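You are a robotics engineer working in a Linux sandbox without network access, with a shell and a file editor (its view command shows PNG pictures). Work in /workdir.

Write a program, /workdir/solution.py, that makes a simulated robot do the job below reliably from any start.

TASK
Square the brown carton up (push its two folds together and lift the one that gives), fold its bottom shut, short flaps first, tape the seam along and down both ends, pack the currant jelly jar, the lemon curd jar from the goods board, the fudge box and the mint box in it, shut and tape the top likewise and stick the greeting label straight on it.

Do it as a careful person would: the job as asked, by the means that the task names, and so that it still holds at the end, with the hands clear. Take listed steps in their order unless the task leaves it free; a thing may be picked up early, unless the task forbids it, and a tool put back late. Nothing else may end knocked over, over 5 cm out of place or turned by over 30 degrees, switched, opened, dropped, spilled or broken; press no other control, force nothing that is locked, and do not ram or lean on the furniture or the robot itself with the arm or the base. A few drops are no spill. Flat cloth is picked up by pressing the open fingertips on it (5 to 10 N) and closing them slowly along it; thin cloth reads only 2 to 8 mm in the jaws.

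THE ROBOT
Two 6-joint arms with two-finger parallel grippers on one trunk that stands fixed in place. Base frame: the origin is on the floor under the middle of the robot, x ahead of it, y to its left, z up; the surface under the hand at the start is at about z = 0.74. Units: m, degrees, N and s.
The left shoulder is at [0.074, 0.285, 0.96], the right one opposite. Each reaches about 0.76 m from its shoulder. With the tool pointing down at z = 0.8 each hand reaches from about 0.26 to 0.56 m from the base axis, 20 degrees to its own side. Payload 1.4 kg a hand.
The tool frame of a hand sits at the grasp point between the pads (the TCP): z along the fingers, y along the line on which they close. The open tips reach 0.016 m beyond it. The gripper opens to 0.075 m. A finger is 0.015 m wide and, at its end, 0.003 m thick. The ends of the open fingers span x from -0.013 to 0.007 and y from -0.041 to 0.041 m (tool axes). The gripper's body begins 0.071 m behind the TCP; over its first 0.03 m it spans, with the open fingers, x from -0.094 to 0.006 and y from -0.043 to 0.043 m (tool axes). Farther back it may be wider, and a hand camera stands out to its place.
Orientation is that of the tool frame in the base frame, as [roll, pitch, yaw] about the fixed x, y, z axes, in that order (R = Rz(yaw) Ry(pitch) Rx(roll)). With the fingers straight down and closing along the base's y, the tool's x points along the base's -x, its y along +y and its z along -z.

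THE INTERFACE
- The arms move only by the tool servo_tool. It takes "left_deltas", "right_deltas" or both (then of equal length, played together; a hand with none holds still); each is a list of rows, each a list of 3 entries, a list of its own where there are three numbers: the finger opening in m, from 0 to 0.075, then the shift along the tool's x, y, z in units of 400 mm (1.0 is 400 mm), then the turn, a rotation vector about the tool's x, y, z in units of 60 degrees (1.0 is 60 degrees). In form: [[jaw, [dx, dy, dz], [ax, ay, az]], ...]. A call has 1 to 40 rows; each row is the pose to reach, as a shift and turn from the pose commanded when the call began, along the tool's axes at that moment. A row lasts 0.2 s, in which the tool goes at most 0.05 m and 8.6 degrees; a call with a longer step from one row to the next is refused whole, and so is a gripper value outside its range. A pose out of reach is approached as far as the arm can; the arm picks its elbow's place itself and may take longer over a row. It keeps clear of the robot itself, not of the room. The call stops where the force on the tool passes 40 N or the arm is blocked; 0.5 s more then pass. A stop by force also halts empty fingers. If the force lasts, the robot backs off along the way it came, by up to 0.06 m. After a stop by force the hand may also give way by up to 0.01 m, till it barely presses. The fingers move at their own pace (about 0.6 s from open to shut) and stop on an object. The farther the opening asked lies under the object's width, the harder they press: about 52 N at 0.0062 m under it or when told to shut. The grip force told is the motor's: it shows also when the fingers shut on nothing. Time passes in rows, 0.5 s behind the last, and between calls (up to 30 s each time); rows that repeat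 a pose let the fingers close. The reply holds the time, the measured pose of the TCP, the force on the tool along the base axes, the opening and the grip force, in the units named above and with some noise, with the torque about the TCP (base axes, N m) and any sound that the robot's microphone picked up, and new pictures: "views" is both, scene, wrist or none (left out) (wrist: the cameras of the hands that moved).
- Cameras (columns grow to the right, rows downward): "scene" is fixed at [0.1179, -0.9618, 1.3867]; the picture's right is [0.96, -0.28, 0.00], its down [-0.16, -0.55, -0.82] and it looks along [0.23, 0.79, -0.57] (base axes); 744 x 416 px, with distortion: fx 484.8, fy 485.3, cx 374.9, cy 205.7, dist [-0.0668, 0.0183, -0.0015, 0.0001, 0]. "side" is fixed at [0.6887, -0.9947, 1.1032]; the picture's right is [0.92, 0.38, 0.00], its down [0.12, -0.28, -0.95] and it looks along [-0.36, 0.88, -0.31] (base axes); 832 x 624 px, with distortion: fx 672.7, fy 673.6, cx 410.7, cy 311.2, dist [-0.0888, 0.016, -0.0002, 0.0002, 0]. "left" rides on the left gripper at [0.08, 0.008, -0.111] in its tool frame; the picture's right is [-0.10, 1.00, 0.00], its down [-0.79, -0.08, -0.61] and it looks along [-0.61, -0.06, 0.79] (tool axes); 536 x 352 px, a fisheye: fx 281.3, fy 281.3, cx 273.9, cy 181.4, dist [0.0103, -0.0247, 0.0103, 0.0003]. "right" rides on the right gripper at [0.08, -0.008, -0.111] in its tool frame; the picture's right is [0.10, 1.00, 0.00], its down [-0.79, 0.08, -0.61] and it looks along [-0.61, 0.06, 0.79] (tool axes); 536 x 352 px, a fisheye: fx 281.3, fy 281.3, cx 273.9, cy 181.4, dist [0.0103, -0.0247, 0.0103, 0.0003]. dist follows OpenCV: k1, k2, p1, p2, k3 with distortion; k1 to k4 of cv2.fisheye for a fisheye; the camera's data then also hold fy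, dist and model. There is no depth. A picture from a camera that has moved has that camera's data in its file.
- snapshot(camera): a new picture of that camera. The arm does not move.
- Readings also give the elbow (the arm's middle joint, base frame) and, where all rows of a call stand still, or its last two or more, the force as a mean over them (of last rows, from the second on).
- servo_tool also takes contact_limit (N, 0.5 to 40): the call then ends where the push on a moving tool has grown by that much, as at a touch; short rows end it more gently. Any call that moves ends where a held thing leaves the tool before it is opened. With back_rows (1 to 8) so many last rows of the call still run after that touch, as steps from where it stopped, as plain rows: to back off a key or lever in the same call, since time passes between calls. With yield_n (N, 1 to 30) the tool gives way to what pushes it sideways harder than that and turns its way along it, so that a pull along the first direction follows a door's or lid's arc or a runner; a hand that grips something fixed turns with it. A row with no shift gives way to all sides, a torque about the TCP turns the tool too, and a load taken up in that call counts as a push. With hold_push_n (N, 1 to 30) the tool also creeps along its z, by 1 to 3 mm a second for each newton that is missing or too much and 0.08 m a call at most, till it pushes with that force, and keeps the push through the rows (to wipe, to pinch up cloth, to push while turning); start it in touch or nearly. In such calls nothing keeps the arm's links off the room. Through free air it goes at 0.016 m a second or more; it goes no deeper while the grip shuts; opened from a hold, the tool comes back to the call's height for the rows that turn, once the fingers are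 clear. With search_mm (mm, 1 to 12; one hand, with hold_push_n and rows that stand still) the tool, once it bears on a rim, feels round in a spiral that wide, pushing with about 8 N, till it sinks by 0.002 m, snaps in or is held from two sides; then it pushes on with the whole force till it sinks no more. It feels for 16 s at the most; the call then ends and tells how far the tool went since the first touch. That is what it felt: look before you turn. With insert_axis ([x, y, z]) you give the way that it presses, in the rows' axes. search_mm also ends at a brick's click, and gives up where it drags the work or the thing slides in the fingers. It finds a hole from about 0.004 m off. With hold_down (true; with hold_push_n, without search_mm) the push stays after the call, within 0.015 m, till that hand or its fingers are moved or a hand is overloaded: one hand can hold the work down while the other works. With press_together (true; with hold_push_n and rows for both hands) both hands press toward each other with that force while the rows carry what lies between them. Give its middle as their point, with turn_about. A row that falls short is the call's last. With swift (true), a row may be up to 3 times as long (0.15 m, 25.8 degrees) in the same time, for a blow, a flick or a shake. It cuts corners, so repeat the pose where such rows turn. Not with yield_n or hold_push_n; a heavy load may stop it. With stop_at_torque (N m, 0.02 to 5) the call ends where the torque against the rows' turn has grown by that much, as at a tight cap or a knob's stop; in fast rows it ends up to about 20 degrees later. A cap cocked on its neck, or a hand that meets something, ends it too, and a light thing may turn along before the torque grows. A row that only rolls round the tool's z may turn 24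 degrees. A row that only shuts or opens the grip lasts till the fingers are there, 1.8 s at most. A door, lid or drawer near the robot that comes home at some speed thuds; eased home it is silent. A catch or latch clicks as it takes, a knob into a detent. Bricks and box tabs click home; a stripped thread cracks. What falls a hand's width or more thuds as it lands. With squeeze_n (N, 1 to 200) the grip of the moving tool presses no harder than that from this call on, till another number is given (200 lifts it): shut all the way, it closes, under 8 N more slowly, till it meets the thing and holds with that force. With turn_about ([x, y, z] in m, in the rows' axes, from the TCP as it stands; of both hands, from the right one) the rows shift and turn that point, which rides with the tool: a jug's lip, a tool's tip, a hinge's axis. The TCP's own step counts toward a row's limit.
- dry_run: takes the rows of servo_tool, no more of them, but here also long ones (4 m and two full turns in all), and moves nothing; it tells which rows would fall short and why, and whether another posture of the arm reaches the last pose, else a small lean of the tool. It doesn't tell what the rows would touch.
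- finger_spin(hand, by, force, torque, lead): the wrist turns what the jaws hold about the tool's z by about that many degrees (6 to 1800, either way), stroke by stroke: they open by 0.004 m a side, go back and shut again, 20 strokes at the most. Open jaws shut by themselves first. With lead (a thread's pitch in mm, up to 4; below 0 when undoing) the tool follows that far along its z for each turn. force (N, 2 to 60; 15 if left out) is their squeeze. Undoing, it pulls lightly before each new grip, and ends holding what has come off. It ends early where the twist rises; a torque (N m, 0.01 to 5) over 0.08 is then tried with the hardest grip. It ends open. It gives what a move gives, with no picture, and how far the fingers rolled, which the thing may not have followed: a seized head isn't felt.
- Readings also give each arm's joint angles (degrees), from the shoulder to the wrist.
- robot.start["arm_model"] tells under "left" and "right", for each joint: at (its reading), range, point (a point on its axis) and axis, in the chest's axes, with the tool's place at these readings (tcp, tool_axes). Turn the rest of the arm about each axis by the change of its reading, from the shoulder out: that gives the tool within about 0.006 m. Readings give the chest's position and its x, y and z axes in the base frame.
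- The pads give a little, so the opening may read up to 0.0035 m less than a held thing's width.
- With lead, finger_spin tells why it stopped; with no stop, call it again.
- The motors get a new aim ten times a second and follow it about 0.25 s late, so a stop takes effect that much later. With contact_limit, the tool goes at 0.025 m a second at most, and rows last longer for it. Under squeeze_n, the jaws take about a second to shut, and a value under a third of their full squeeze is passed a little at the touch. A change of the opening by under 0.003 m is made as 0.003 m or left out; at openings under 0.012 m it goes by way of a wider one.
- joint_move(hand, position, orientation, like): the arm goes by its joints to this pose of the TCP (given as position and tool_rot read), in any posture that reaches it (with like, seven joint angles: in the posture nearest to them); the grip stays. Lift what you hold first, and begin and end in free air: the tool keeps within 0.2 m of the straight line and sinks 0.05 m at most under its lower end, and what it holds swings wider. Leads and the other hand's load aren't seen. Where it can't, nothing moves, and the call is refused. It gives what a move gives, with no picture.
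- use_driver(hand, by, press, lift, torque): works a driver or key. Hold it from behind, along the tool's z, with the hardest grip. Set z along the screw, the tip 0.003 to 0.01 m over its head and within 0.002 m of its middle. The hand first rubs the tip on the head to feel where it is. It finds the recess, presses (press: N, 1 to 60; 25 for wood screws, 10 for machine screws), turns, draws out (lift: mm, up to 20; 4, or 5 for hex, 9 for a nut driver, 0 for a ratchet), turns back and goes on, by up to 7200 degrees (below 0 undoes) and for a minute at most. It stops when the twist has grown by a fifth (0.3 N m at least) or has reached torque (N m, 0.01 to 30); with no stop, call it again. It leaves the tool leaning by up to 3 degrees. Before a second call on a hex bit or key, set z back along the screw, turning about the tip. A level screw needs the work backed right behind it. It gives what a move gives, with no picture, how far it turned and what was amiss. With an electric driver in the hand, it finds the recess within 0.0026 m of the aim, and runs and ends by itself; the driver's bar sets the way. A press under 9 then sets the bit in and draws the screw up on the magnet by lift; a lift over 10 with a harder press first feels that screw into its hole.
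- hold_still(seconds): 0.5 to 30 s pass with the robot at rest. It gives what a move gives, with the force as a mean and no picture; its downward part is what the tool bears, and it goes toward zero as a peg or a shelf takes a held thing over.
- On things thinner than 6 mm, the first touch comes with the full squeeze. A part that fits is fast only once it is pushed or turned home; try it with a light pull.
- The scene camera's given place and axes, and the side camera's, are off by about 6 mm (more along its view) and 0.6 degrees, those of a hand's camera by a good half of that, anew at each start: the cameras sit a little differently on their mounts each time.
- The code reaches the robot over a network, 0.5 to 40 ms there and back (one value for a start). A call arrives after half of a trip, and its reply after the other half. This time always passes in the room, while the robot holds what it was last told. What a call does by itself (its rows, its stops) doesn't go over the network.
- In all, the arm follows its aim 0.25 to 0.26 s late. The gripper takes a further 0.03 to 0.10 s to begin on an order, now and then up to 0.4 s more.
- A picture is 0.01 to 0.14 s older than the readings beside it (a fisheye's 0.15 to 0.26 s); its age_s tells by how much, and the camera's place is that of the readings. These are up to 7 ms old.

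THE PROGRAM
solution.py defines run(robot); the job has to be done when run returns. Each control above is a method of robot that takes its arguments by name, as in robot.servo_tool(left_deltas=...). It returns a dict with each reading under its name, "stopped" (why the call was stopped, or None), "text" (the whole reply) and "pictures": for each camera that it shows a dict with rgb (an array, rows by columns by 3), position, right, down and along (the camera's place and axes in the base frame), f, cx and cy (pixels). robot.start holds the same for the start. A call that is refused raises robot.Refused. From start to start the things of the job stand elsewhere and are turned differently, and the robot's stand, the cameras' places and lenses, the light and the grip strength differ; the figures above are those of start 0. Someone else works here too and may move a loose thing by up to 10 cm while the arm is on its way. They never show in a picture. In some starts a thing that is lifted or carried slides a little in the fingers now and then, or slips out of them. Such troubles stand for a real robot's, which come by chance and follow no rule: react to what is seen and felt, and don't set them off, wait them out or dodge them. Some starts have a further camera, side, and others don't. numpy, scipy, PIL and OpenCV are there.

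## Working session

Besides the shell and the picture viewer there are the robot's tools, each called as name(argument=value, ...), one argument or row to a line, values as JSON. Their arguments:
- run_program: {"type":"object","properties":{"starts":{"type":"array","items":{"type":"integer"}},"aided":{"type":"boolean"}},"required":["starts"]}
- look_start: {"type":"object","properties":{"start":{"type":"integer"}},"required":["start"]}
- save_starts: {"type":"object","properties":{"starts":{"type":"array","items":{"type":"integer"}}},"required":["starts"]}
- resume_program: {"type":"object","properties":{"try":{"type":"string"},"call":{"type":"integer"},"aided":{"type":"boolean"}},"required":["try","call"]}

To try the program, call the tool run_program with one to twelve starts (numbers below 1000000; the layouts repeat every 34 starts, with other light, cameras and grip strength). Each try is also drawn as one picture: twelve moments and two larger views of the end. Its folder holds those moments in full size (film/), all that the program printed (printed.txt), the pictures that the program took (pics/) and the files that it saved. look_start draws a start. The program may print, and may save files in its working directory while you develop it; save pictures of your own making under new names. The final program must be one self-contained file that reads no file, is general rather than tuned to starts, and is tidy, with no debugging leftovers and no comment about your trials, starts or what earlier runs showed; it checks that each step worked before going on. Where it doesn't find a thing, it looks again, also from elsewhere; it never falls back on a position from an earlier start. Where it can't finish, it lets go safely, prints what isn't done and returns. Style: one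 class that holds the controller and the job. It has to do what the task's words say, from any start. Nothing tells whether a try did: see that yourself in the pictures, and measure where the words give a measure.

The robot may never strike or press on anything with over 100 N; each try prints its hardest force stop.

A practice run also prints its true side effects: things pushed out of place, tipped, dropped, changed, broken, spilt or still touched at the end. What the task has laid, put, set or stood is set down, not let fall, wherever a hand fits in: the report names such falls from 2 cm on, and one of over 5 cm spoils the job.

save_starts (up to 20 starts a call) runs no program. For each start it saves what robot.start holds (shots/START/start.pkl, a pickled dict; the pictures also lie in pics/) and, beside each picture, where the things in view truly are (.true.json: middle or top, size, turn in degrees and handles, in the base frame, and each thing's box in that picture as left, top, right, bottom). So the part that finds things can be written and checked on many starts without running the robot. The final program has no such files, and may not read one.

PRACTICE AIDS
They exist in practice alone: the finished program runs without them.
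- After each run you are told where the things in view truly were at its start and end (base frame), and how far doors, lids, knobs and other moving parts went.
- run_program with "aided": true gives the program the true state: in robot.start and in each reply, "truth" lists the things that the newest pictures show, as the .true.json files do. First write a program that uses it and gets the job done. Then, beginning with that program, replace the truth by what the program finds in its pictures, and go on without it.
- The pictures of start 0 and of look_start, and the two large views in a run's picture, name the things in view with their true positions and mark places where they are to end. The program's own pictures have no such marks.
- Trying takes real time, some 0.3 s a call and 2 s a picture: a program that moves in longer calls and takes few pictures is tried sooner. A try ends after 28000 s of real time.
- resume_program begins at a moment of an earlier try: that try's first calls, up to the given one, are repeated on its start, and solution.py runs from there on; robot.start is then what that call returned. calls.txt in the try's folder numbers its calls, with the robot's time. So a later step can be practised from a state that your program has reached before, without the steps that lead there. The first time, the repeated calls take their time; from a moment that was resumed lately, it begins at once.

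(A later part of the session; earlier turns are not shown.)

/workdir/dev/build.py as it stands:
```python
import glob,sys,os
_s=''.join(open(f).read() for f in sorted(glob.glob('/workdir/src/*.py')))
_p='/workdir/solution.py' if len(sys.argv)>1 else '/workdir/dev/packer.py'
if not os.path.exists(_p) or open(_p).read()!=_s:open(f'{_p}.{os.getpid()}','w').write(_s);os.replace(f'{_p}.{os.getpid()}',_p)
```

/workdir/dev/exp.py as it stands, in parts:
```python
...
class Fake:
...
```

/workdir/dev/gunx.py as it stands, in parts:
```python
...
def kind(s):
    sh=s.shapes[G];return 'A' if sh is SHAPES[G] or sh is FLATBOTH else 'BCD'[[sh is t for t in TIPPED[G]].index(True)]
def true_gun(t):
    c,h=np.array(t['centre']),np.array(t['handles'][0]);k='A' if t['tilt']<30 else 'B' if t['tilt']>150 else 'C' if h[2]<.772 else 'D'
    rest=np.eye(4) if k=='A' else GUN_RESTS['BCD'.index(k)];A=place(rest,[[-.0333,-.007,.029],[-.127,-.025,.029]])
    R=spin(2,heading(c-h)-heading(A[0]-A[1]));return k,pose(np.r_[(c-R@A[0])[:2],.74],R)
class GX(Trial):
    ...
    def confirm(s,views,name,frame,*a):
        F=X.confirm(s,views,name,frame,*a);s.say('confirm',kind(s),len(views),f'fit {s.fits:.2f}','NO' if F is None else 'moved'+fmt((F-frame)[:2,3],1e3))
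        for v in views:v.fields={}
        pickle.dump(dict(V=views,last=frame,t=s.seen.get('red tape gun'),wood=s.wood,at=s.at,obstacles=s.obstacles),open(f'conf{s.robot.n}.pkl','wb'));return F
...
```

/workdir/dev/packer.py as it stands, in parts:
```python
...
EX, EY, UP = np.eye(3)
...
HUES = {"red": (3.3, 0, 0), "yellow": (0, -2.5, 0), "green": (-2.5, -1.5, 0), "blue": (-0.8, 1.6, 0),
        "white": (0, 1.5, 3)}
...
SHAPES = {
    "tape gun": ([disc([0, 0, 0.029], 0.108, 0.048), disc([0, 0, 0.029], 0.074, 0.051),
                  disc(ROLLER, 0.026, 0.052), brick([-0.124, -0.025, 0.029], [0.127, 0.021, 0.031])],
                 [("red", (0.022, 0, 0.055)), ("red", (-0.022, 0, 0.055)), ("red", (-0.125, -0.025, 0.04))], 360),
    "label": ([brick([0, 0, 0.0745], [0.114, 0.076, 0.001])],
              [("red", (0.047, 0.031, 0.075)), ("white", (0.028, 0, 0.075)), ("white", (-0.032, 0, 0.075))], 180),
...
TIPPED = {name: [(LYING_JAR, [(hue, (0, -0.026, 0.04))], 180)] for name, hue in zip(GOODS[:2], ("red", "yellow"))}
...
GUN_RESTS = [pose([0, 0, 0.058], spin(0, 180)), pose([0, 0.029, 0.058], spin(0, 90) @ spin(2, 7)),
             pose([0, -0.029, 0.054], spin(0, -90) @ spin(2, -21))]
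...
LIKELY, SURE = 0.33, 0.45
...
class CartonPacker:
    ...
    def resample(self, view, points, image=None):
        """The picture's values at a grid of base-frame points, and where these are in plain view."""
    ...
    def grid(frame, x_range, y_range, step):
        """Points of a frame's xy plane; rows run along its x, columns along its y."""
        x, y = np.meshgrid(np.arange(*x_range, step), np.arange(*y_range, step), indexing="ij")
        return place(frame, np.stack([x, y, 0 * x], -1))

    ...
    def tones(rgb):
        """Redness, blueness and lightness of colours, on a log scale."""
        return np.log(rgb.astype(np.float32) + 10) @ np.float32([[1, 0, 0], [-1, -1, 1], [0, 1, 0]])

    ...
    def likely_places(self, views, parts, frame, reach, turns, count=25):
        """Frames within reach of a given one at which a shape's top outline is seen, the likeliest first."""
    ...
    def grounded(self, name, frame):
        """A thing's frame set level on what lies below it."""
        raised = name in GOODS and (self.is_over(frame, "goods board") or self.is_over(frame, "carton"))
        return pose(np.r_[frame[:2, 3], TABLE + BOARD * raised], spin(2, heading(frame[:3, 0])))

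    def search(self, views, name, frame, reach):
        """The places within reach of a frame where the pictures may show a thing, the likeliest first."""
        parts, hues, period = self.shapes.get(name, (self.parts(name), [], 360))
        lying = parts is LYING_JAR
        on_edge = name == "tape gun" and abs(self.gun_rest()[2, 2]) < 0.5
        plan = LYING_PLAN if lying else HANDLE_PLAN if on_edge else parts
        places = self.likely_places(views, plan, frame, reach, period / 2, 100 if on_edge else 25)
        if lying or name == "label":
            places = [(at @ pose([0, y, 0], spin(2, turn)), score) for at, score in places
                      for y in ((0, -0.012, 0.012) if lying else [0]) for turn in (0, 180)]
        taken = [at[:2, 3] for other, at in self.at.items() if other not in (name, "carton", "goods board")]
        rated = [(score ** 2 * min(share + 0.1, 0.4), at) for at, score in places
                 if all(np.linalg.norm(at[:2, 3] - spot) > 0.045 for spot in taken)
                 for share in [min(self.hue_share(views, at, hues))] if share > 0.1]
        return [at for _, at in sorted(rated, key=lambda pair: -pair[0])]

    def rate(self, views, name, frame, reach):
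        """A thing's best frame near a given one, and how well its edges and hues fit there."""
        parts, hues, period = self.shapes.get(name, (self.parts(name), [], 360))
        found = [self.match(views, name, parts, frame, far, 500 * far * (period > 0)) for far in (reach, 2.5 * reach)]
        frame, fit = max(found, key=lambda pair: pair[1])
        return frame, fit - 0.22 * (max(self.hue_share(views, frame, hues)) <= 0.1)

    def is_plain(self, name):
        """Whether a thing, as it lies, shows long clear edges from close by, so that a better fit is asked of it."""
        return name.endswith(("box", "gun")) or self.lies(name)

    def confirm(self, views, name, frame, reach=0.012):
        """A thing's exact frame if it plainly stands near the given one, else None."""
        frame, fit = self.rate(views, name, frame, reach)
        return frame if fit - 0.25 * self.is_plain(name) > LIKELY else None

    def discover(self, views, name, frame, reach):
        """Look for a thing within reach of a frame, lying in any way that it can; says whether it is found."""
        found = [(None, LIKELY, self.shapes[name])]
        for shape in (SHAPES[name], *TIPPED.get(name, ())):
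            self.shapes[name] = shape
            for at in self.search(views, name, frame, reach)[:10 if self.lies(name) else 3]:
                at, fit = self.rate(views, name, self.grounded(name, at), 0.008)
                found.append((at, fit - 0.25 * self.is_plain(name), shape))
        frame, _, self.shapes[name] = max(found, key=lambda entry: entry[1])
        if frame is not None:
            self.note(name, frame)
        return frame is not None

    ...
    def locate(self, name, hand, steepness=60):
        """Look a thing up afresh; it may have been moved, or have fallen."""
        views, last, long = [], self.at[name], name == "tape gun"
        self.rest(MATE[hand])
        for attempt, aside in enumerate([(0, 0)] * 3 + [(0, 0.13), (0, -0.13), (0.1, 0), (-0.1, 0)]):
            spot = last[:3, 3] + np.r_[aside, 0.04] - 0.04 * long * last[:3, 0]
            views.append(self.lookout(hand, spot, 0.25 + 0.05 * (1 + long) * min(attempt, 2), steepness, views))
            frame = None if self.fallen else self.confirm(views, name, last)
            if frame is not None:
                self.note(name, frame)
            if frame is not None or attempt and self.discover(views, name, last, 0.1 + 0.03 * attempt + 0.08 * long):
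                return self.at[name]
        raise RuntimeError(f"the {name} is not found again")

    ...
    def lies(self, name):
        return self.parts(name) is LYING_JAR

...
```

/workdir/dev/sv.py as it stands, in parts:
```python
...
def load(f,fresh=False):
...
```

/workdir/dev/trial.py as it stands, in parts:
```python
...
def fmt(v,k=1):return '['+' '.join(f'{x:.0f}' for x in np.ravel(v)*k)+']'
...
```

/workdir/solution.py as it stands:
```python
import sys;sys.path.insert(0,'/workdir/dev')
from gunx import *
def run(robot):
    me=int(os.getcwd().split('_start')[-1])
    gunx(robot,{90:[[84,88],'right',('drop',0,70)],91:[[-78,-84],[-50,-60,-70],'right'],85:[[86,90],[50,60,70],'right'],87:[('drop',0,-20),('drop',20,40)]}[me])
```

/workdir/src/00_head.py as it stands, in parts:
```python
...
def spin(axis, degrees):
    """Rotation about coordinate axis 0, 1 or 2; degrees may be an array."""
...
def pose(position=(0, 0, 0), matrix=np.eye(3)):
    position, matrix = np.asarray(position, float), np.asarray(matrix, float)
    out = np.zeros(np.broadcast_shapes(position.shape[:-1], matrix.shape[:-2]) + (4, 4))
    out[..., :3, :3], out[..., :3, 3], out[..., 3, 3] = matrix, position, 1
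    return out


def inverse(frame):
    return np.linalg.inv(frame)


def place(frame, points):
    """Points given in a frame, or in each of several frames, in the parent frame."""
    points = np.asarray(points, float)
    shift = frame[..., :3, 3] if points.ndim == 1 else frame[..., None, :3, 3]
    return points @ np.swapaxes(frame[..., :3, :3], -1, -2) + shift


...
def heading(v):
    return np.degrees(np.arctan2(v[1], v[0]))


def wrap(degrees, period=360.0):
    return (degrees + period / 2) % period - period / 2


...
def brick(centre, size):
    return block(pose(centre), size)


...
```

View /workdir/tmp/o.png

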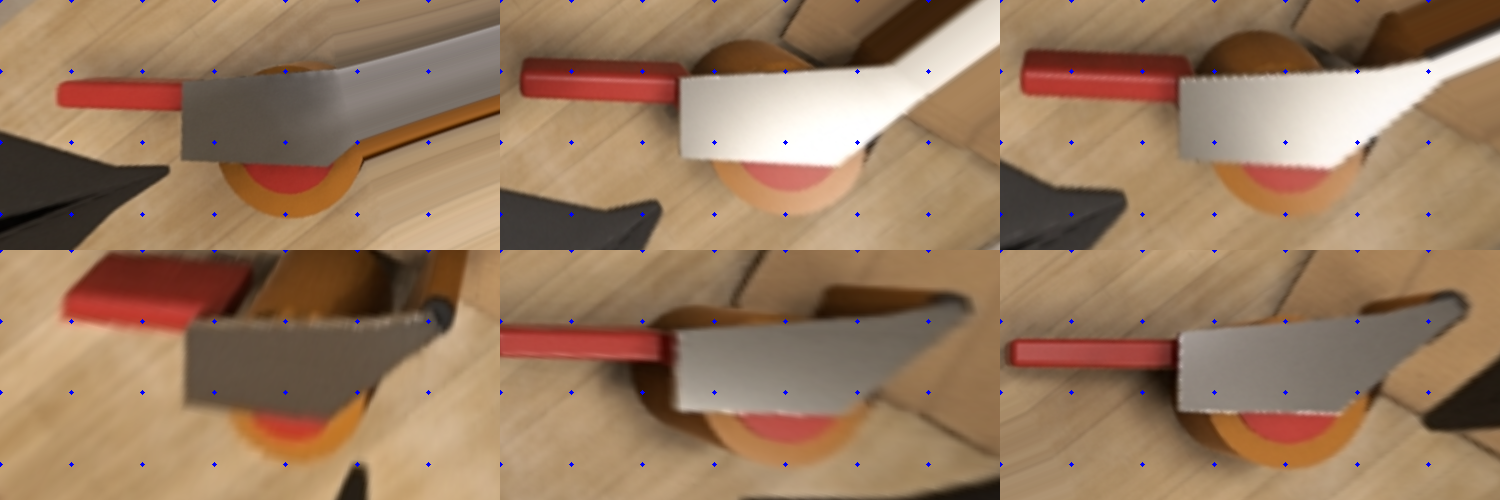

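```bash
cd /workdir; cat > /tmp/e.py <<'EOF'
import sys;sys.path.insert(0,'/workdir/dev'); from sub import sub
sub('00_','''HANDLE_PLAN = [''','''GUN_PARTS = SHAPES["tape gun"][0] + [brick([-0.018, -0.017, 0.0015], [0.11, 0.062, 0.003])]
HANDLE_PLAN = [''','for part in SHAPES["tape gun"][0] for way in','for part in GUN_PARTS for way in')
EOF
python3 /tmp/e.py; python3 dev/build.py
cat > dev/t_gun2.py <<'EOF'
import sys;sys.path.insert(0,'/workdir/dev')
from gunx import *
from exp import Fake
b=GX(Fake(3))
for f in sys.argv[1:]:
    d=pickle.load(open(f'/workdir/runs/{f}.pkl','rb'));b.obstacles=d['obstacles'];b.at=d['at'];b.wood=d['wood']
    if not d['t'] or len(d['V'])<2:continue
    k,T=true_gun(d['t']);V=d['V']
    for n in range(2,min(len(V),3)+1):
        o=[]
        for kk,sh in zip('ABCD',[SHAPES[G]]+TIPPED[G]):
            b.shapes[G]=sh;P=b.search(V[:n],G,d['last'],.18+.03*(n-1))
            R=[b.rate(V[:n],G,b.grounded(G,p),.008) for p in P[:3]]
            if R:F,fit=max(R,key=lambda r:r[1]);o.append(f"{kk} {fit:.2f}"+(f" e{fmt((F-T)[:2,3],1e3)} {wrap(heading(F[:3,0])-heading(T[:3,0])):.0f}" if kk==k else ''))
            if kk==k:o.append(f'(true {b.rate(V[:n],G,T,.008)[1]:.2f})')
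        print(f,k,n,*o,sep=' | ',flush=True)
EOF
export OMP_NUM_THREADS=1; python3 dev/t_gun2.py 097_start91/gun{59,87,106,124,151,170,189} > /tmp/a.txt & python3 dev/t_gun2.py 097_start87/gun{77,96,130} 096_start85/gun{80,101,118,135,153,169} 096_start9{0/gun56,0/gun72,1/gun63,1/gun78,1/gun105} > /tmp/b.txt; wait; cat /tmp/a.txt /tmp/b.txt
```

```text
097_start91/gun59 | D | 2 | B 0.11 | C 0.42 | D 0.73 e[-1 5] 0 | (true 0.74)
097_start91/gun87 | B | 2 | B 0.64 e[2 3] -1 | (true 0.64) | C 0.28 | D 0.29
097_start91/gun87 | B | 3 | B 0.59 e[2 3] -1 | (true 0.59) | C 0.19 | D 0.19
097_start91/gun106 | B | 2 | B 0.67 e[1 2] -2 | (true 0.67) | C 0.19 | D 0.17
097_start91/gun106 | B | 3 | B 0.72 e[1 1] -2 | (true 0.71) | C 0.22 | D 0.16
097_start91/gun124 | B | 2 | B 0.65 e[1 2] -2 | (true 0.65) | C 0.21 | D 0.18
097_start91/gun124 | B | 3 | B 0.69 e[1 1] -2 | (true 0.69) | C 0.22 | D 0.17
097_start91/gun151 | D | 2 | B 0.11 | C 0.23 | D 0.31 e[1 7] 0 | (true 0.58)
097_start91/gun151 | D | 3 | B 0.11 | C 0.26 | D 0.62 e[-3 -2] -1 | (true 0.62)
097_start91/gun170 | D | 2 | B 0.16 | (true 0.53)
097_start91/gun170 | D | 3 | B 0.12 | C 0.14 | D 0.13 e[46 -6] 11 | (true 0.54)
097_start91/gun189 | D | 2 | B 0.16 | (true 0.55)
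097_start91/gun189 | D | 3 | B 0.12 | C 0.12 | (true 0.54)
097_start87/gun77 | D | 2 | A 0.23 | C 0.27 | D 0.37 e[7 4] -1 | (true 0.37)
097_start87/gun77 | D | 3 | A 0.22 | B 0.11 | C 0.15 | D 0.08 e[-78 -64] 67 | (true 0.51)
097_start87/gun96 | D | 2 | C 0.23 | D 0.37 e[7 3] -1 | (true 0.37)
097_start87/gun96 | D | 3 | C 0.28 | D 0.37 e[6 3] -1 | (true 0.37)
097_start87/gun130 | A | 2 | A 1.02 e[1 -4] 2 | (true 1.02) | C 0.16 | D 0.13
096_start85/gun80 | D | 2 | B 0.17 | C 0.26 | D 0.28 e[12 11] -2 | (true 0.28)
096_start85/gun80 | D | 3 | A 0.19 | C 0.41 | D 0.44 e[3 -3] 1 | (true 0.44)
096_start85/gun101 | D | 2 | C 0.19 | D 0.32 e[-62 -210] -180 | (true 0.31)
096_start85/gun101 | D | 3 | B 0.16 | C 0.12 | D 0.12 e[29 50] -2 | (true 0.33)
096_start85/gun118 | D | 2 | C 0.18 | D 0.28 e[-63 -209] 180 | (true 0.31)
096_start85/gun118 | D | 3 | B 0.20 | C 0.14 | D 0.12 e[29 50] -2 | (true 0.33)
096_start85/gun135 | D | 2 | C 0.19 | D 0.29 e[-62 -210] -180 | (true 0.30)
096_start85/gun135 | D | 3 | B 0.20 | C 0.11 | D 0.10 e[170 -69] -86 | (true 0.33)
096_start85/gun153 | D | 2 | C -0.13 | D 0.05 e[-135 -285] 172 | (true -0.12)
096_start85/gun153 | D | 3 | B 0.03 | C -0.15 | D -0.15 e[-107 -242] -180 | (true 0.14)
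096_start85/gun169 | A | 2 | A 1.04 e[9 2] 1 | (true 1.04) | C 0.29 | D 0.22
096_start91/gun63 | D | 2 | B 0.17 | C 0.56 | D 0.40 e[-128 -189] -179 | (true 0.78)
096_start91/gun63 | D | 3 | C 0.26 | D 0.33 e[-131 -186] 180 | (true 0.74)
096_start91/gun105 | A | 2 | A 0.98 e[-6 5] 1 | (true 0.98) | B 0.16 | C 0.13 | D -0.09
```

```bash
cd /workdir; cat > dev/t_gun3.py <<'EOF'
import sys;sys.path.insert(0,'/workdir/dev')
from gunx import *
from exp import Fake
b=GX(Fake(3))
def redness(V,T,k):
    out=[]
    for v in V:
        g=b.grid(pose(np.r_[T[:2,3],.77]),(-.3,.3),(-.3,.3),.003);rgb,seen=b.resample(v,g)
        out.append(np.where(seen,(b.tones(rgb)-b.wood[v.name])@HUES['red']>1,np.nan))
    return np.nan_to_num(np.nansum(out,0)/(np.isfinite(out).sum(0)+.5))
ims=[]
for f in sys.argv[1:]:
    d=pickle.load(open(f'/workdir/runs/{f}.pkl','rb'));b.obstacles=d['obstacles'];b.at=d['at'];b.wood=d['wood']
    k,T=true_gun(d['t']);V=d['V'];b.shapes[G]=TIPPED[G]['BCD'.index(k)]
    for n in (2,3,5):
        if n>len(V):continue
        P=b.likely_places(V[:n],HANDLE_PLAN,d['last'],.18+.03*(n-1),180,100)
        E=[(i,inverse(T)@p,s) for i,(p,s) in enumerate(P)];E=[f"#{i} {fmt(D[:2,3],1e3)} {heading(D[:3,0]):.0f} s{s:.2f}" for i,D,s in E if np.abs(place(D,[-.14,0,0])-[-.14,0,0]).max()<.06]
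        print(f,n,E[:6],flush=True)
    ims.append(np.vstack([redness(V[:n],T,k) for n in (2,3,5)]))
cv2.imwrite('/workdir/tmp/o.png',np.hstack(ims)*255)
EOF
export OMP_NUM_THREADS=1; python3 dev/t_gun3.py 097_start91/gun{59,151,170} 097_start87/gun77 096_start85/gun{80,101} 096_start91/gun63
```

```text
097_start91/gun59 2 ['#16 [22 -8] -4 s0.38', '#26 [23 28] -2 s0.34']
097_start91/gun151 2 ['#6 [-6 31] 10 s0.45', '#8 [-13 62] 21 s0.44', '#24 [-150 -84] -76 s0.36', '#37 [-67 -40] -45 s0.34', '#45 [-87 106] 42 s0.33', '#63 [22 52] 10 s0.30']
097_start91/gun151 3 ['#0 [-6 11] 4 s0.52', '#19 [-224 1] -160 s0.40', '#24 [49 102] 21 s0.39', '#38 [-47 -188] -68 s0.36', '#62 [-275 11] 176 s0.33']
097_start91/gun151 5 ['#5 [-8 23] 8 s0.46', '#6 [-293 -18] -171 s0.46', '#32 [-196 53] 130 s0.38', '#46 [-148 -85] -78 s0.37', '#60 [50 99] 21 s0.35']
097_start91/gun170 2 ['#95 [4 40] 37 s0.23']
097_start91/gun170 3 ['#15 [-12 60] 20 s0.41', '#29 [-258 -2] -155 s0.38', '#42 [-98 -53] -45 s0.35', '#94 [-310 131] 142 s0.29', '#96 [-91 -146] -43 s0.29']
097_start91/gun170 5 ['#23 [-8 43] 14 s0.47', '#27 [-291 -28] -165 s0.47']
097_start87/gun77 2 ['#1 [7 14] 6 s0.50', '#5 [13 -72] -9 s0.47', '#17 [4 -29] -9 s0.42', '#20 [-261 -32] 172 s0.42', '#55 [-203 -119] -108 s0.34', '#57 [-17 -77] -13 s0.34']
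097_start87/gun77 3 ['#6 [-280 29] 166 s0.48', '#10 [2 -48] -15 s0.48', '#15 [-272 -17] 168 s0.47', '#16 [12 -82] -13 s0.47', '#41 [-259 33] 161 s0.39', '#61 [-225 -122] -104 s0.35']
097_start87/gun77 5 ['#18 [-275 39] 159 s0.43', '#23 [-1 -62] -20 s0.42']
096_start85/gun80 2 ['#0 [5 -17] -4 s0.57', '#1 [-285 7] 175 s0.56', '#2 [-283 -7] -179 s0.56', '#16 [-174 -91] -95 s0.41', '#25 [-165 -124] -91 s0.39', '#56 [36 7] -13 s0.34']
096_start85/gun80 3 ['#4 [-285 -12] -177 s0.53', '#6 [6 -6] -0 s0.52', '#21 [-168 -127] -91 s0.43', '#26 [-174 -89] -95 s0.41', '#34 [-144 -127] -80 s0.40', '#70 [34 8] -13 s0.35']
096_start85/gun80 5 ['#22 [3 -16] -4 s0.46', '#25 [-285 -12] -177 s0.45', '#38 [-185 -84] -99 s0.43', '#66 [-168 -127] -91 s0.37', '#76 [-162 163] 88 s0.36']
096_start85/gun101 2 ['#1 [24 -80] -19 s0.45', '#75 [-234 45] 148 s0.28', '#87 [-236 71] 156 s0.26']
096_start85/gun101 3 ['#21 [-166 -91] -93 s0.38', '#27 [-42 95] 19 s0.37', '#37 [-246 70] 158 s0.35', '#39 [-249 51] 167 s0.35', '#40 [22 -40] -23 s0.35', '#45 [33 -19] -15 s0.35']
096_start85/gun101 5 ['#5 [-287 0] 177 s0.48', '#7 [2 -17] -4 s0.47', '#9 [-176 -88] -97 s0.46', '#15 [-285 22] 167 s0.44', '#16 [-1 -45] -12 s0.43', '#56 [7 18] -4 s0.36']
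096_start91/gun63 2 ['#1 [-231 6] -179 s0.48', '#3 [57 21] 6 s0.48', '#33 [37 121] 33 s0.36']
096_start91/gun63 3 ['#90 [-234 13] 179 s0.32', '#96 [57 -2] -5 s0.31']
096_start91/gun63 5 ['#1 [-292 11] 177 s0.52', '#5 [-1 -3] -2 s0.51', '#37 [-72 14] 31 s0.39', '#78 [57 19] 6 s0.35', '#85 [-234 -8] -175 s0.34'][ WARN:0@28.433] global loadsave.cpp:1063 imwrite_ Unsupported depth image for selected encoder is fallbacked to CV_8U.
```

View /workdir/tmp/o.png

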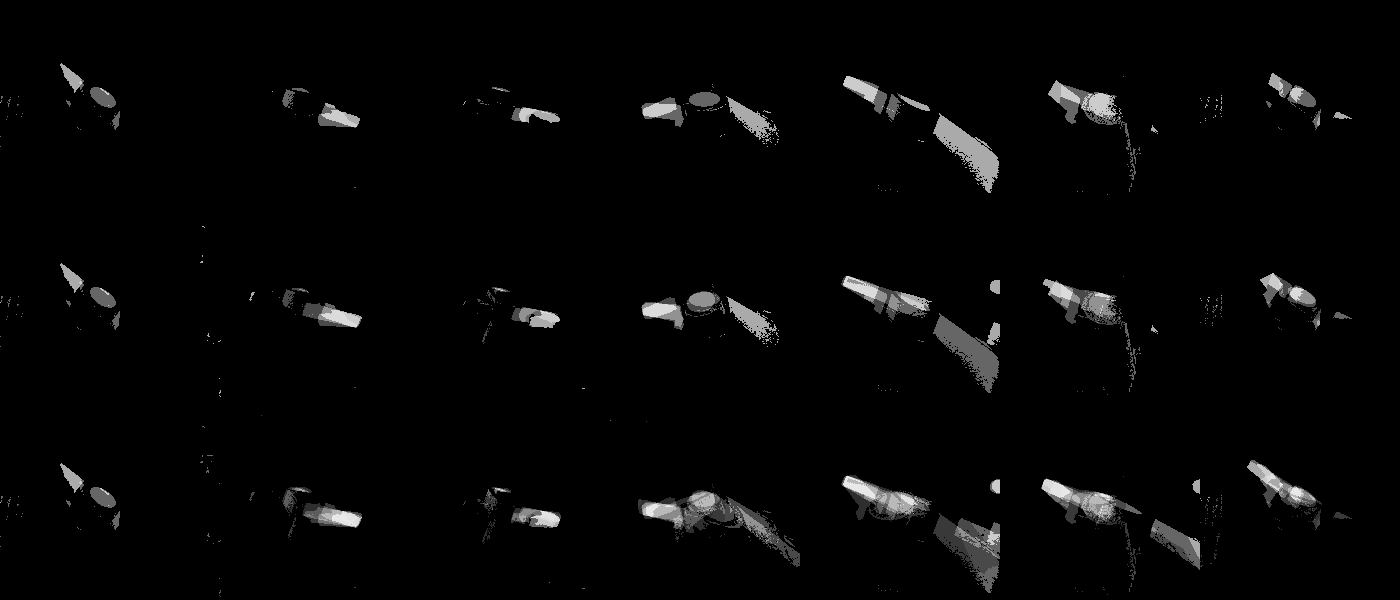

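```bash
cd /workdir; cat > /tmp/e.py <<'EOF'
import sys;sys.path.insert(0,'/workdir/dev'); from sub import sub
sub('55_','''        return [at for _, at in sorted(rated, key=lambda pair: -pair[0])]
''','''        places = [at for _, at in sorted(rated, key=lambda pair: -pair[0])[:10 if lying else 3]]
        swings = plan[0].frame @ pose(matrix=spin(2, np.array([0, -9, 9, -18, 18]))) @ inverse(plan[0].frame)
        return [at @ swing for at in places for swing in swings] if on_edge else places
''','''    def is_plain(self, name):
        """Whether a thing, as it lies, shows long clear edges from close by, so that a better fit is asked of it."""
        return name.endswith(("box", "gun")) or self.lies(name)
''','''    def least_fit(self, name):
        """How well a thing has to fit: the better, the more long clear edges it shows from close by as it lies."""
        if name == "tape gun":
            return LIKELY + (0.25 if self.shapes[name] is SHAPES[name] else 0.1)
        return LIKELY + 0.25 * (name.endswith("box") or self.lies(name))
''','return frame if fit - 0.25 * self.is_plain(name) > LIKELY else None','return frame if fit > self.least_fit(name) else None',
'found = [(None, LIKELY, self.shapes[name])]','found = [(None, 0, self.shapes[name])]',
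'self.search(views, name, frame, reach)[:10 if self.lies(name) else 3]:','self.search(views, name, frame, reach):',
'found.append((at, fit - 0.25 * self.is_plain(name), shape))','found.append((at, fit - self.least_fit(name), shape))',
'frame = None if self.fallen else self.confirm(views, name, last)','frame = None if self.fallen or long else self.confirm(views, name, last)')
EOF
python3 /tmp/e.py; python3 dev/build.py; grep -n "def lies" -A4 src/*.py; grep -n "self.search(" src/*.py
cat > dev/t_gun2.py <<'EOF'
import sys;sys.path.insert(0,'/workdir/dev')
from gunx import *
from exp import Fake
b=GX(Fake(3))
for f in sys.argv[1:]:
    d=pickle.load(open(f'/workdir/runs/{f}.pkl','rb'));b.obstacles=d['obstacles'];b.at=d['at'];b.wood=d['wood']
    if not d['t'] or len(d['V'])<2:continue
    k,T=true_gun(d['t']);V=d['V'];t=time.time();b.shapes[G]=SHAPES[G]
    for n in range(2,min(len(V),5)+1):
        if b.discover(V[:n],G,d['last'],.18+.03*(n-1)):
            F=b.at[G];print(f,k,n,'found',kind(b),fmt((F-T)[:2,3],1e3),round(wrap(heading(F[:3,0])-heading(T[:3,0]))),f'{time.time()-t:.0f}s',flush=True);break
    else:print(f,k,n,'NOT FOUND',f'{time.time()-t:.0f}s',flush=True)
EOF
export OMP_NUM_THREADS=1; timeout 170 python3 dev/t_gun2.py 097_start91/gun{59,87,151,170,189} 096_start91/gun{63,105} > /tmp/a.txt & timeout 170 python3 dev/t_gun2.py 097_start87/gun{77,96,130} 096_start85/gun{80,169,101}  > /tmp/b.txt; wait; cat /tmp/a.txt /tmp/b.txt
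```

```text
src/80_pack.py:8:    def lies(self, name):
src/80_pack.py-9-        return self.parts(name) is LYING_JAR
src/80_pack.py-10-
src/80_pack.py-11-    def plan_taking(self, name, hand, frames, pitch=0, costs=0.0):
src/80_pack.py-12-        """A hand's best grip from above on one of the goods, at the best of some frames."""
src/55_scene.py:77:            for at in self.search(views, name, frame, reach):
src/55_scene.py:103:                places = self.search(views, name, start, (0.35, 0.6))
097_start91/gun59 D 2 found D [-1 5] 0 11s
097_start91/gun87 B 2 found B [2 3] -1 11s
097_start91/gun151 D 2 found D [-3 -2] 0 12s
097_start91/gun170 D 3 found D [-3 -1] 0 18s
097_start91/gun189 D 4 found D [-3 -2] -1 27s
096_start91/gun63 D 2 found C [-1 6] -178 11s
096_start91/gun105 A 2 found A [-6 5] 1 10s
097_start87/gun77 D 3 found D [7 4] -2 28s
097_start87/gun96 D 5 NOT FOUND 46s
097_start87/gun130 A 2 found A [1 -4] 2 8s
096_start85/gun80 D 3 found D [3 -3] 1 25s
096_start85/gun169 A 2 found A [9 2] 1 9s
```

```bash
cd /workdir; cat > /tmp/e.py <<'EOF'
import sys;sys.path.insert(0,'/workdir/dev'); from sub import sub
sub('00_','''        "white": (0, 1.5, 3)}''','''        "white": (0, 1.5, 3), "scarlet": (2.2, 1.2, 0)}''','''[("red", place(rest, (x, -0.025, 0.029)) + 0.01 * UP) for x in (-0.11, -0.14, -0.17)], 360)
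                      for rest in GUN_RESTS]''','''[("scarlet", place(rest, (x, -0.025, 0.029)) + 0.01 * UP) for x in (-0.11, -0.14, -0.17)], 360)
                      for rest in GUN_RESTS]''')
EOF
python3 /tmp/e.py; python3 dev/build.py; awk 'length>120' src/*.py
export OMP_NUM_THREADS=1; timeout 100 python3 dev/t_gun2.py  096_start91/gun63 097_start91/gun{87,170} > /tmp/a.txt & timeout 100 python3 dev/t_gun2.py 097_start87/gun77 096_start85/gun80 097_start91/gun151  > /tmp/b.txt; wait; cat /tmp/a.txt /tmp/b.txt; python3 dev/build.py final; python3 -m pyflakes solution.py 2>&1 | head; python3 -c "import solution"; wc -l solution.py; cp solution.py tmp/final_098.py; rm -rf tmp/src_098; cp -r src tmp/src_098
```

```text
096_start91/gun63 D 4 found D [-1 6] 1 38s
097_start91/gun87 B 2 found B [2 3] -1 11s
097_start91/gun170 D 4 found D [-3 -2] -1 26s
097_start87/gun77 D 3 found D [7 4] -2 30s
096_start85/gun80 D 3 found D [3 -3] 1 28s
097_start91/gun151 D 2 found D [-3 -2] 0 11s
python3.13: No module named pyflakes
2548 solution.py
```

run_program(
  starts=[93,94,96,97],
)

```text
start 93: the program ran to its end; ended at 1448 s after 634 calls; force stops 0; side effects: none; picture: runs/098_start93/film.png
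truly, at the start (base frame, m): brown carton middle [0.39, -0.267, 0.742], turned -100.0 degrees; currant jelly jar middle [0.277, 0.053, 0.784], turned 35.0 degrees; brown carton inside top [0.346, -0.259, 0.818], turned -100.0 degrees; lemon curd jar middle [0.351, 0.104, 0.784], turned 35.0 degrees; fudge box middle [0.331, -0.026, 0.769], turned 35.0 degrees; mint box middle [0.405, 0.026, 0.769], turned 35.0 degrees; greeting label middle [0.569, -0.01, 0.815], turned -78.0 degrees; brown carton left bottom flap middle [0.311, -0.222, 0.748], turned to 0.0 degrees (shut 90.0, open 0.0); brown carton front bottom flap middle [0.302, -0.251, 0.742], turned to 0.0 degrees (shut 90.0, open 0.0); brown carton left wall middle [0.395, -0.237, 0.748], turned to 2.0 degrees (shut 90.0, open 0.0); brown carton back bottom flap middle [0.276, -0.399, 0.751], turned to 0.0 degrees (shut 90.0, open 0.0); brown carton back wall middle [0.363, -0.414, 0.751], turned to 178.0 degrees (shut 90.0, open 0.0); brown carton left top flap middle [0.479, -0.252, 0.748], turned to 0.0 degrees (shut 90.0, open 0.0); brown carton right bottom flap middle [0.275, -0.429, 0.744], turned to -0.0 degrees (shut 90.0, open 0.0); brown carton front top flap middle [0.477, -0.282, 0.742], turned to 0.0 degrees (shut 90.0, open 0.0); brown carton right wall middle [0.358, -0.444, 0.744], turned to 2.0 degrees (shut 90.0, open 0.0)
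truly, at the end (base frame, m): brown carton middle [0.366, -0.276, 0.792], turned 120.0 degrees; currant jelly jar middle [0.466, -0.299, 0.783], turned 61.0 degrees; brown carton inside top [0.433, -0.238, 0.748], turned 120.0 degrees; lemon curd jar middle [0.397, -0.262, 0.781], turned -84.0 degrees; fudge box middle [0.435, -0.157, 0.768], turned 28.0 degrees; mint box middle [0.379, -0.198, 0.768], turned -149.0 degrees; greeting label middle [0.569, -0.01, 0.815], turned -78.0 degrees; red tape gun middle [0.41, -0.606, 0.769], turned -16.0 degrees; brown carton left top flap middle [0.467, -0.297, 0.839], turned to 89.8 degrees (shut 90.0, open 0.0); brown carton front top flap middle [0.4, -0.257, 0.843], turned to 90.1 degrees (shut 90.0, open 0.0); brown carton left wall middle [0.486, -0.33, 0.792], turned to 89.3 degrees (shut 90.0, open 0.0); brown carton left bottom flap middle [0.467, -0.297, 0.745], turned to 89.7 degrees (shut 90.0, open 0.0); brown carton back top flap middle [0.466, -0.218, 0.843], turned to 90.0 degrees (shut 90.0, open 0.0); brown carton front bottom flap middle [0.4, -0.257, 0.742], turned to 90.0 degrees (shut 90.0, open 0.0); brown carton right top flap middle [0.399, -0.177, 0.839], turned to 89.8 degrees (shut 90.0, open 0.0); brown carton back wall middle [0.499, -0.199, 0.792], turned to 90.7 degrees (shut 90.0, open 0.0)
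truly, parts that move: brown carton left bottom flap turns from 90 (shut) to 0 (open) degrees: 0 at the start, -4.8 to 132.8 on the way, 89.7 at the end; brown carton front bottom flap turns from 90 (shut) to 0 (open) degrees: 0 at the start, -0.8 to 90.3 on the way, 90 at the end; brown carton left wall turns from 90 (shut) to 0 (open) degrees: 2 at the start, 2 to 135 on the way, 89.3 at the end; brown carton back bottom flap turns from 90 (shut) to 0 (open) degrees: 0 at the start, -1.1 to 90.3 on the way, 90 at the end; brown carton back wall turns from 90 (shut) to 0 (open) degrees: 178 at the start, 45 to 178 on the way, 90.7 at the end; brown carton left top flap turns from 90 (shut) to 0 (open) degrees: 0 at the start, 0 to 106.3 on the way, 89.8 at the end; brown carton right bottom flap turns from 90 (shut) to 0 (open) degrees: -0 at the start, -0 to 134.9 on the way, 89.7 at the end; brown carton front top flap turns from 90 (shut) to 0 (open) degrees: 0 at the start, 0 to 90.3 on the way, 90.1 at the end
The carton is packed, taped and labelled.

start 94: the program ran to its end; ended at 1376 s after 737 calls; force stops 0; side effects: none; picture: runs/098_start94/film.png
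truly, at the start (base frame, m): brown carton middle [0.372, -0.094, 0.742], turned -62.0 degrees; currant jelly jar middle [0.308, 0.153, 0.784], turned -175.0 degrees; brown carton inside top [0.332, -0.114, 0.818], turned -62.0 degrees; lemon curd jar middle [0.219, 0.144, 0.784], turned -175.0 degrees; fudge box middle [0.299, 0.247, 0.769], turned -175.0 degrees; mint box middle [0.21, 0.238, 0.769], turned -175.0 degrees; greeting label middle [0.513, 0.164, 0.815], turned -94.0 degrees; brown carton left bottom flap middle [0.283, -0.107, 0.748], turned to 0.0 degrees (shut 90.0, open 0.0); brown carton front bottom flap middle [0.293, -0.135, 0.742], turned to 0.0 degrees (shut 90.0, open 0.0); goods board middle [0.259, 0.195, 0.744], turned -175.0 degrees; brown carton left wall middle [0.358, -0.067, 0.748], turned to 2.0 degrees (shut 90.0, open 0.0); brown carton left top flap middle [0.433, -0.028, 0.748], turned to 0.0 degrees (shut 90.0, open 0.0); brown carton front top flap middle [0.451, -0.053, 0.742], turned to 0.0 degrees (shut 90.0, open 0.0); label feeder middle [0.539, 0.162, 0.777], turned -94.0 degrees; brown carton back bottom flap middle [0.363, -0.268, 0.751], turned to 0.0 degrees (shut 90.0, open 0.0); brown carton back wall middle [0.441, -0.227, 0.751], turned to 178.0 degrees (shut 90.0, open 0.0)
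truly, at the end (base frame, m): brown carton middle [0.317, -0.277, 0.792], turned 106.0 degrees; currant jelly jar middle [0.407, -0.33, 0.783], turned -27.0 degrees; brown carton inside top [0.391, -0.256, 0.748], turned 106.0 degrees; lemon curd jar middle [0.352, -0.277, 0.782], turned -138.0 degrees; fudge box middle [0.409, -0.179, 0.769], turned -167.0 degrees; mint box middle [0.21, 0.238, 0.769], turned -174.0 degrees; greeting label middle [0.513, 0.164, 0.815], turned -94.0 degrees; brown carton left top flap middle [0.42, -0.359, 0.878], turned to 0.0 degrees (shut 90.0, open 0.0); red tape gun middle [0.412, -0.556, 0.769], turned 33.0 degrees; brown carton front top flap middle [0.317, -0.277, 0.881], turned to 0.6 degrees (shut 90.0, open 0.0); brown carton left wall middle [0.42, -0.359, 0.793], turned to 89.8 degrees (shut 90.0, open 0.0); brown carton left bottom flap middle [0.41, -0.322, 0.746], turned to 89.8 degrees (shut 90.0, open 0.0); brown carton back top flap middle [0.463, -0.235, 0.882], turned to 1.1 degrees (shut 90.0, open 0.0); brown carton front bottom flap middle [0.354, -0.267, 0.742], turned to 90.1 degrees (shut 90.0, open 0.0); brown carton back wall middle [0.464, -0.235, 0.793], turned to 90.2 degrees (shut 90.0, open 0.0); brown carton back bottom flap middle [0.428, -0.245, 0.742], turned to 89.7 degrees (shut 90.0, open 0.0)
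truly, parts that move: brown carton left bottom flap turns from 90 (shut) to 0 (open) degrees: 0 at the start, -4.7 to 134 on the way, 89.8 at the end; brown carton front bottom flap turns from 90 (shut) to 0 (open) degrees: 0 at the start, -0.8 to 90.3 on the way, 90.1 at the end; brown carton left wall turns from 90 (shut) to 0 (open) degrees: 2 at the start, 2 to 134.6 on the way, 89.8 at the end; brown carton left top flap turns from 90 (shut) to 0 (open) degrees: 0 at the start, 0 to 0 on the way, 0 at the end; brown carton front top flap turns from 90 (shut) to 0 (open) degrees: 0 at the start, 0 to 1.6 on the way, 0.6 at the end; brown carton back bottom flap turns from 90 (shut) to 0 (open) degrees: 0 at the start, -1.7 to 90.2 on the way, 89.7 at the end; brown carton back wall turns from 90 (shut) to 0 (open) degrees: 178 at the start, 45.4 to 178 on the way, 90.2 at the end; brown carton right bottom flap turns from 90 (shut) to 0 (open) degrees: -0 at the start, -1.7 to 129.6 on the way, 89.8 at the end
Trouble in packing the mint box: the left arm was stopped on its way.
Trouble in packing the mint box: the left arm was stopped on its way.
Trouble in packing the mint box: the left arm was stopped on its way.
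Trouble in packing the mint box: the left arm was stopped on its way.
Trouble in packing the mint box: the left arm was stopped on its way.
Trouble in packing the mint box: the mint box cannot be packed.
Trouble in packing the mint box: the left arm was stopped on its way.
Trouble in packing the mint box: the left arm was stopped on its way.
Trouble in packing the mint box: the left arm was stopped on its way.
Trouble in packing the mint box: the mint box cannot be packed.
Not done: packing the mint box; folding its top; taping its top; sticking the label on; putting the tape gun back; taking the hands clear.

start 96: the program ran to its end; ended at 1471 s after 649 calls; force stops 0; side effects: none; picture: runs/098_start96/film.png
truly, at the start (base frame, m): brown carton middle [0.438, -0.169, 0.742], turned -107.0 degrees; currant jelly jar middle [0.339, 0.173, 0.784], turned -39.0 degrees; brown carton inside top [0.396, -0.157, 0.818], turned -107.0 degrees; lemon curd jar middle [0.409, 0.117, 0.784], turned -39.0 degrees; fudge box middle [0.279, 0.099, 0.769], turned -39.0 degrees; mint box middle [0.349, 0.043, 0.769], turned -39.0 degrees; greeting label middle [0.553, 0.078, 0.815], turned -98.0 degrees; goods board middle [0.344, 0.108, 0.744], turned -39.0 degrees; brown carton left bottom flap middle [0.366, -0.116, 0.748], turned to 0.0 degrees (shut 90.0, open 0.0); brown carton front bottom flap middle [0.353, -0.144, 0.742], turned to -0.0 degrees (shut 90.0, open 0.0); brown carton back bottom flap middle [0.31, -0.287, 0.751], turned to 0.0 degrees (shut 90.0, open 0.0); brown carton left wall middle [0.447, -0.14, 0.748], turned to 2.0 degrees (shut 90.0, open 0.0); brown carton right bottom flap middle [0.305, -0.317, 0.744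], turned to -0.0 degrees (shut 90.0, open 0.0); brown carton back wall middle [0.395, -0.313, 0.751], turned to 178.0 degrees (shut 90.0, open 0.0); brown carton right wall middle [0.387, -0.342, 0.744], turned to 2.0 degrees (shut 90.0, open 0.0); brown carton left top flap middle [0.528, -0.165, 0.748], turned to 0.0 degrees (shut 90.0, open 0.0)
truly, at the end (base frame, m): brown carton middle [0.392, -0.248, 0.792], turned 132.0 degrees; currant jelly jar middle [0.49, -0.25, 0.783], turned -7.0 degrees; brown carton inside top [0.449, -0.197, 0.748], turned 132.0 degrees; lemon curd jar middle [0.421, -0.226, 0.781], turned -69.0 degrees; fudge box middle [0.44, -0.123, 0.768], turned -139.0 degrees; mint box middle [0.388, -0.171, 0.768], turned -138.0 degrees; greeting label middle [0.427, -0.216, 0.845], turned -138.0 degrees; red tape gun middle [0.456, -0.56, 0.769], turned 20.0 degrees; brown carton front top flap middle [0.42, -0.223, 0.843], turned to 90.1 degrees (shut 90.0, open 0.0); brown carton left top flap middle [0.494, -0.248, 0.839], turned to 89.7 degrees (shut 90.0, open 0.0); brown carton left wall middle [0.52, -0.276, 0.792], turned to 89.5 degrees (shut 90.0, open 0.0); brown carton front bottom flap middle [0.42, -0.223, 0.742], turned to 90.0 degrees (shut 90.0, open 0.0); brown carton left bottom flap middle [0.494, -0.248, 0.745], turned to 89.7 degrees (shut 90.0, open 0.0); brown carton back top flap middle [0.477, -0.17, 0.843], turned to 90.0 degrees (shut 90.0, open 0.0); brown carton right top flap middle [0.403, -0.145, 0.839], turned to 89.8 degrees (shut 90.0, open 0.0); goods board middle [0.344, 0.108, 0.744], turned -39.0 degrees
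truly, parts that move: brown carton left bottom flap turns from 90 (shut) to 0 (open) degrees: 0 at the start, -4.8 to 132.3 on the way, 89.7 at the end; brown carton front bottom flap turns from 90 (shut) to 0 (open) degrees: -0 at the start, -0.7 to 90.3 on the way, 90 at the end; brown carton back bottom flap turns from 90 (shut) to 0 (open) degrees: 0 at the start, -1.1 to 90.3 on the way, 90 at the end; brown carton left wall turns from 90 (shut) to 0 (open) degrees: 2 at the start, 2 to 135 on the way, 89.5 at the end; brown carton right bottom flap turns from 90 (shut) to 0 (open) degrees: -0 at the start, -0.1 to 133.3 on the way, 89.7 at the end; brown carton back wall turns from 90 (shut) to 0 (open) degrees: 178 at the start, 45 to 178 on the way, 90.5 at the end; brown carton right wall turns from 90 (shut) to 0 (open) degrees: 2 at the start, 2 to 135 on the way, 89.5 at the end; brown carton left top flap turns from 90 (shut) to 0 (open) degrees: 0 at the start, 0 to 105.7 on the way, 89.7 at the end
The carton is packed, taped and labelled.

start 97: the program ran to its end; ended at 1628 s after 710 calls; force stops 0; side effects: none; picture: runs/098_start97/film.png
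truly, at the start (base frame, m): brown carton middle [0.5, -0.206, 0.742], turned -95.0 degrees; currant jelly jar middle [0.418, -0.009, 0.784], turned 138.0 degrees; brown carton inside top [0.455, -0.202, 0.818], turned -95.0 degrees; lemon curd jar middle [0.351, 0.051, 0.784], turned 138.0 degrees; fudge box middle [0.481, 0.062, 0.769], turned 138.0 degrees; mint box middle [0.414, 0.122, 0.769], turned 138.0 degrees; greeting label middle [0.629, 0.045, 0.815], turned -75.0 degrees; brown carton left bottom flap middle [0.417, -0.169, 0.748], turned to 0.0 degrees (shut 90.0, open 0.0); brown carton front bottom flap middle [0.411, -0.198, 0.742], turned to 0.0 degrees (shut 90.0, open 0.0); brown carton back bottom flap middle [0.399, -0.348, 0.751], turned to 0.0 degrees (shut 90.0, open 0.0); brown carton left wall middle [0.502, -0.176, 0.748], turned to 2.0 degrees (shut 90.0, open 0.0); brown carton right bottom flap middle [0.4, -0.378, 0.744], turned to -0.0 degrees (shut 90.0, open 0.0); brown carton back wall middle [0.487, -0.355, 0.751], turned to 178.0 degrees (shut 90.0, open 0.0); goods board middle [0.416, 0.056, 0.744], turned 138.0 degrees; brown carton right wall middle [0.485, -0.385, 0.744], turned to 2.0 degrees (shut 90.0, open 0.0); brown carton left top flap middle [0.587, -0.182, 0.748], turned to 0.0 degrees (shut 90.0, open 0.0)
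truly, at the end (base frame, m): brown carton middle [0.399, -0.279, 0.792], turned 131.0 degrees; currant jelly jar middle [0.495, -0.285, 0.783], turned 125.0 degrees; brown carton inside top [0.457, -0.228, 0.748], turned 131.0 degrees; lemon curd jar middle [0.43, -0.257, 0.781], turned 107.0 degrees; fudge box middle [0.446, -0.152, 0.768], turned 39.0 degrees; mint box middle [0.397, -0.201, 0.768], turned -139.0 degrees; greeting label middle [0.434, -0.254, 0.845], turned -139.0 degrees; brown carton front top flap middle [0.428, -0.254, 0.843], turned to 90.1 degrees (shut 90.0, open 0.0); brown carton left top flap middle [0.502, -0.279, 0.839], turned to 89.8 degrees (shut 90.0, open 0.0); brown carton left wall middle [0.527, -0.307, 0.792], turned to 89.3 degrees (shut 90.0, open 0.0); brown carton front bottom flap middle [0.428, -0.254, 0.742], turned to 90.0 degrees (shut 90.0, open 0.0); brown carton back top flap middle [0.485, -0.201, 0.843], turned to 89.9 degrees (shut 90.0, open 0.0); brown carton right top flap middle [0.411, -0.176, 0.839], turned to 89.8 degrees (shut 90.0, open 0.0); brown carton left bottom flap middle [0.502, -0.279, 0.745], turned to 89.7 degrees (shut 90.0, open 0.0); red tape gun middle [0.588, -0.6, 0.769], turned 8.0 degrees; brown carton right wall middle [0.386, -0.147, 0.792], turned to 89.3 degrees (shut 90.0, open 0.0)
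truly, parts that move: brown carton left bottom flap turns from 90 (shut) to 0 (open) degrees: 0 at the start, -5.5 to 129.2 on the way, 89.7 at the end; brown carton front bottom flap turns from 90 (shut) to 0 (open) degrees: 0 at the start, -0.8 to 90.3 on the way, 90 at the end; brown carton back bottom flap turns from 90 (shut) to 0 (open) degrees: 0 at the start, -1 to 90.3 on the way, 90 at the end; brown carton left wall turns from 90 (shut) to 0 (open) degrees: 2 at the start, 2 to 134.6 on the way, 89.3 at the end; brown carton right bottom flap turns from 90 (shut) to 0 (open) degrees: -0 at the start, -0.7 to 132.3 on the way, 89.7 at the end; brown carton back wall turns from 90 (shut) to 0 (open) degrees: 178 at the start, 45.4 to 178 on the way, 90.7 at the end; brown carton right wall turns from 90 (shut) to 0 (open) degrees: 2 at the start, 2 to 134.6 on the way, 89.3 at the end; brown carton left top flap turns from 90 (shut) to 0 (open) degrees: 0 at the start, 0 to 106 on the way, 89.8 at the end
The carton is packed, taped and labelled.
```

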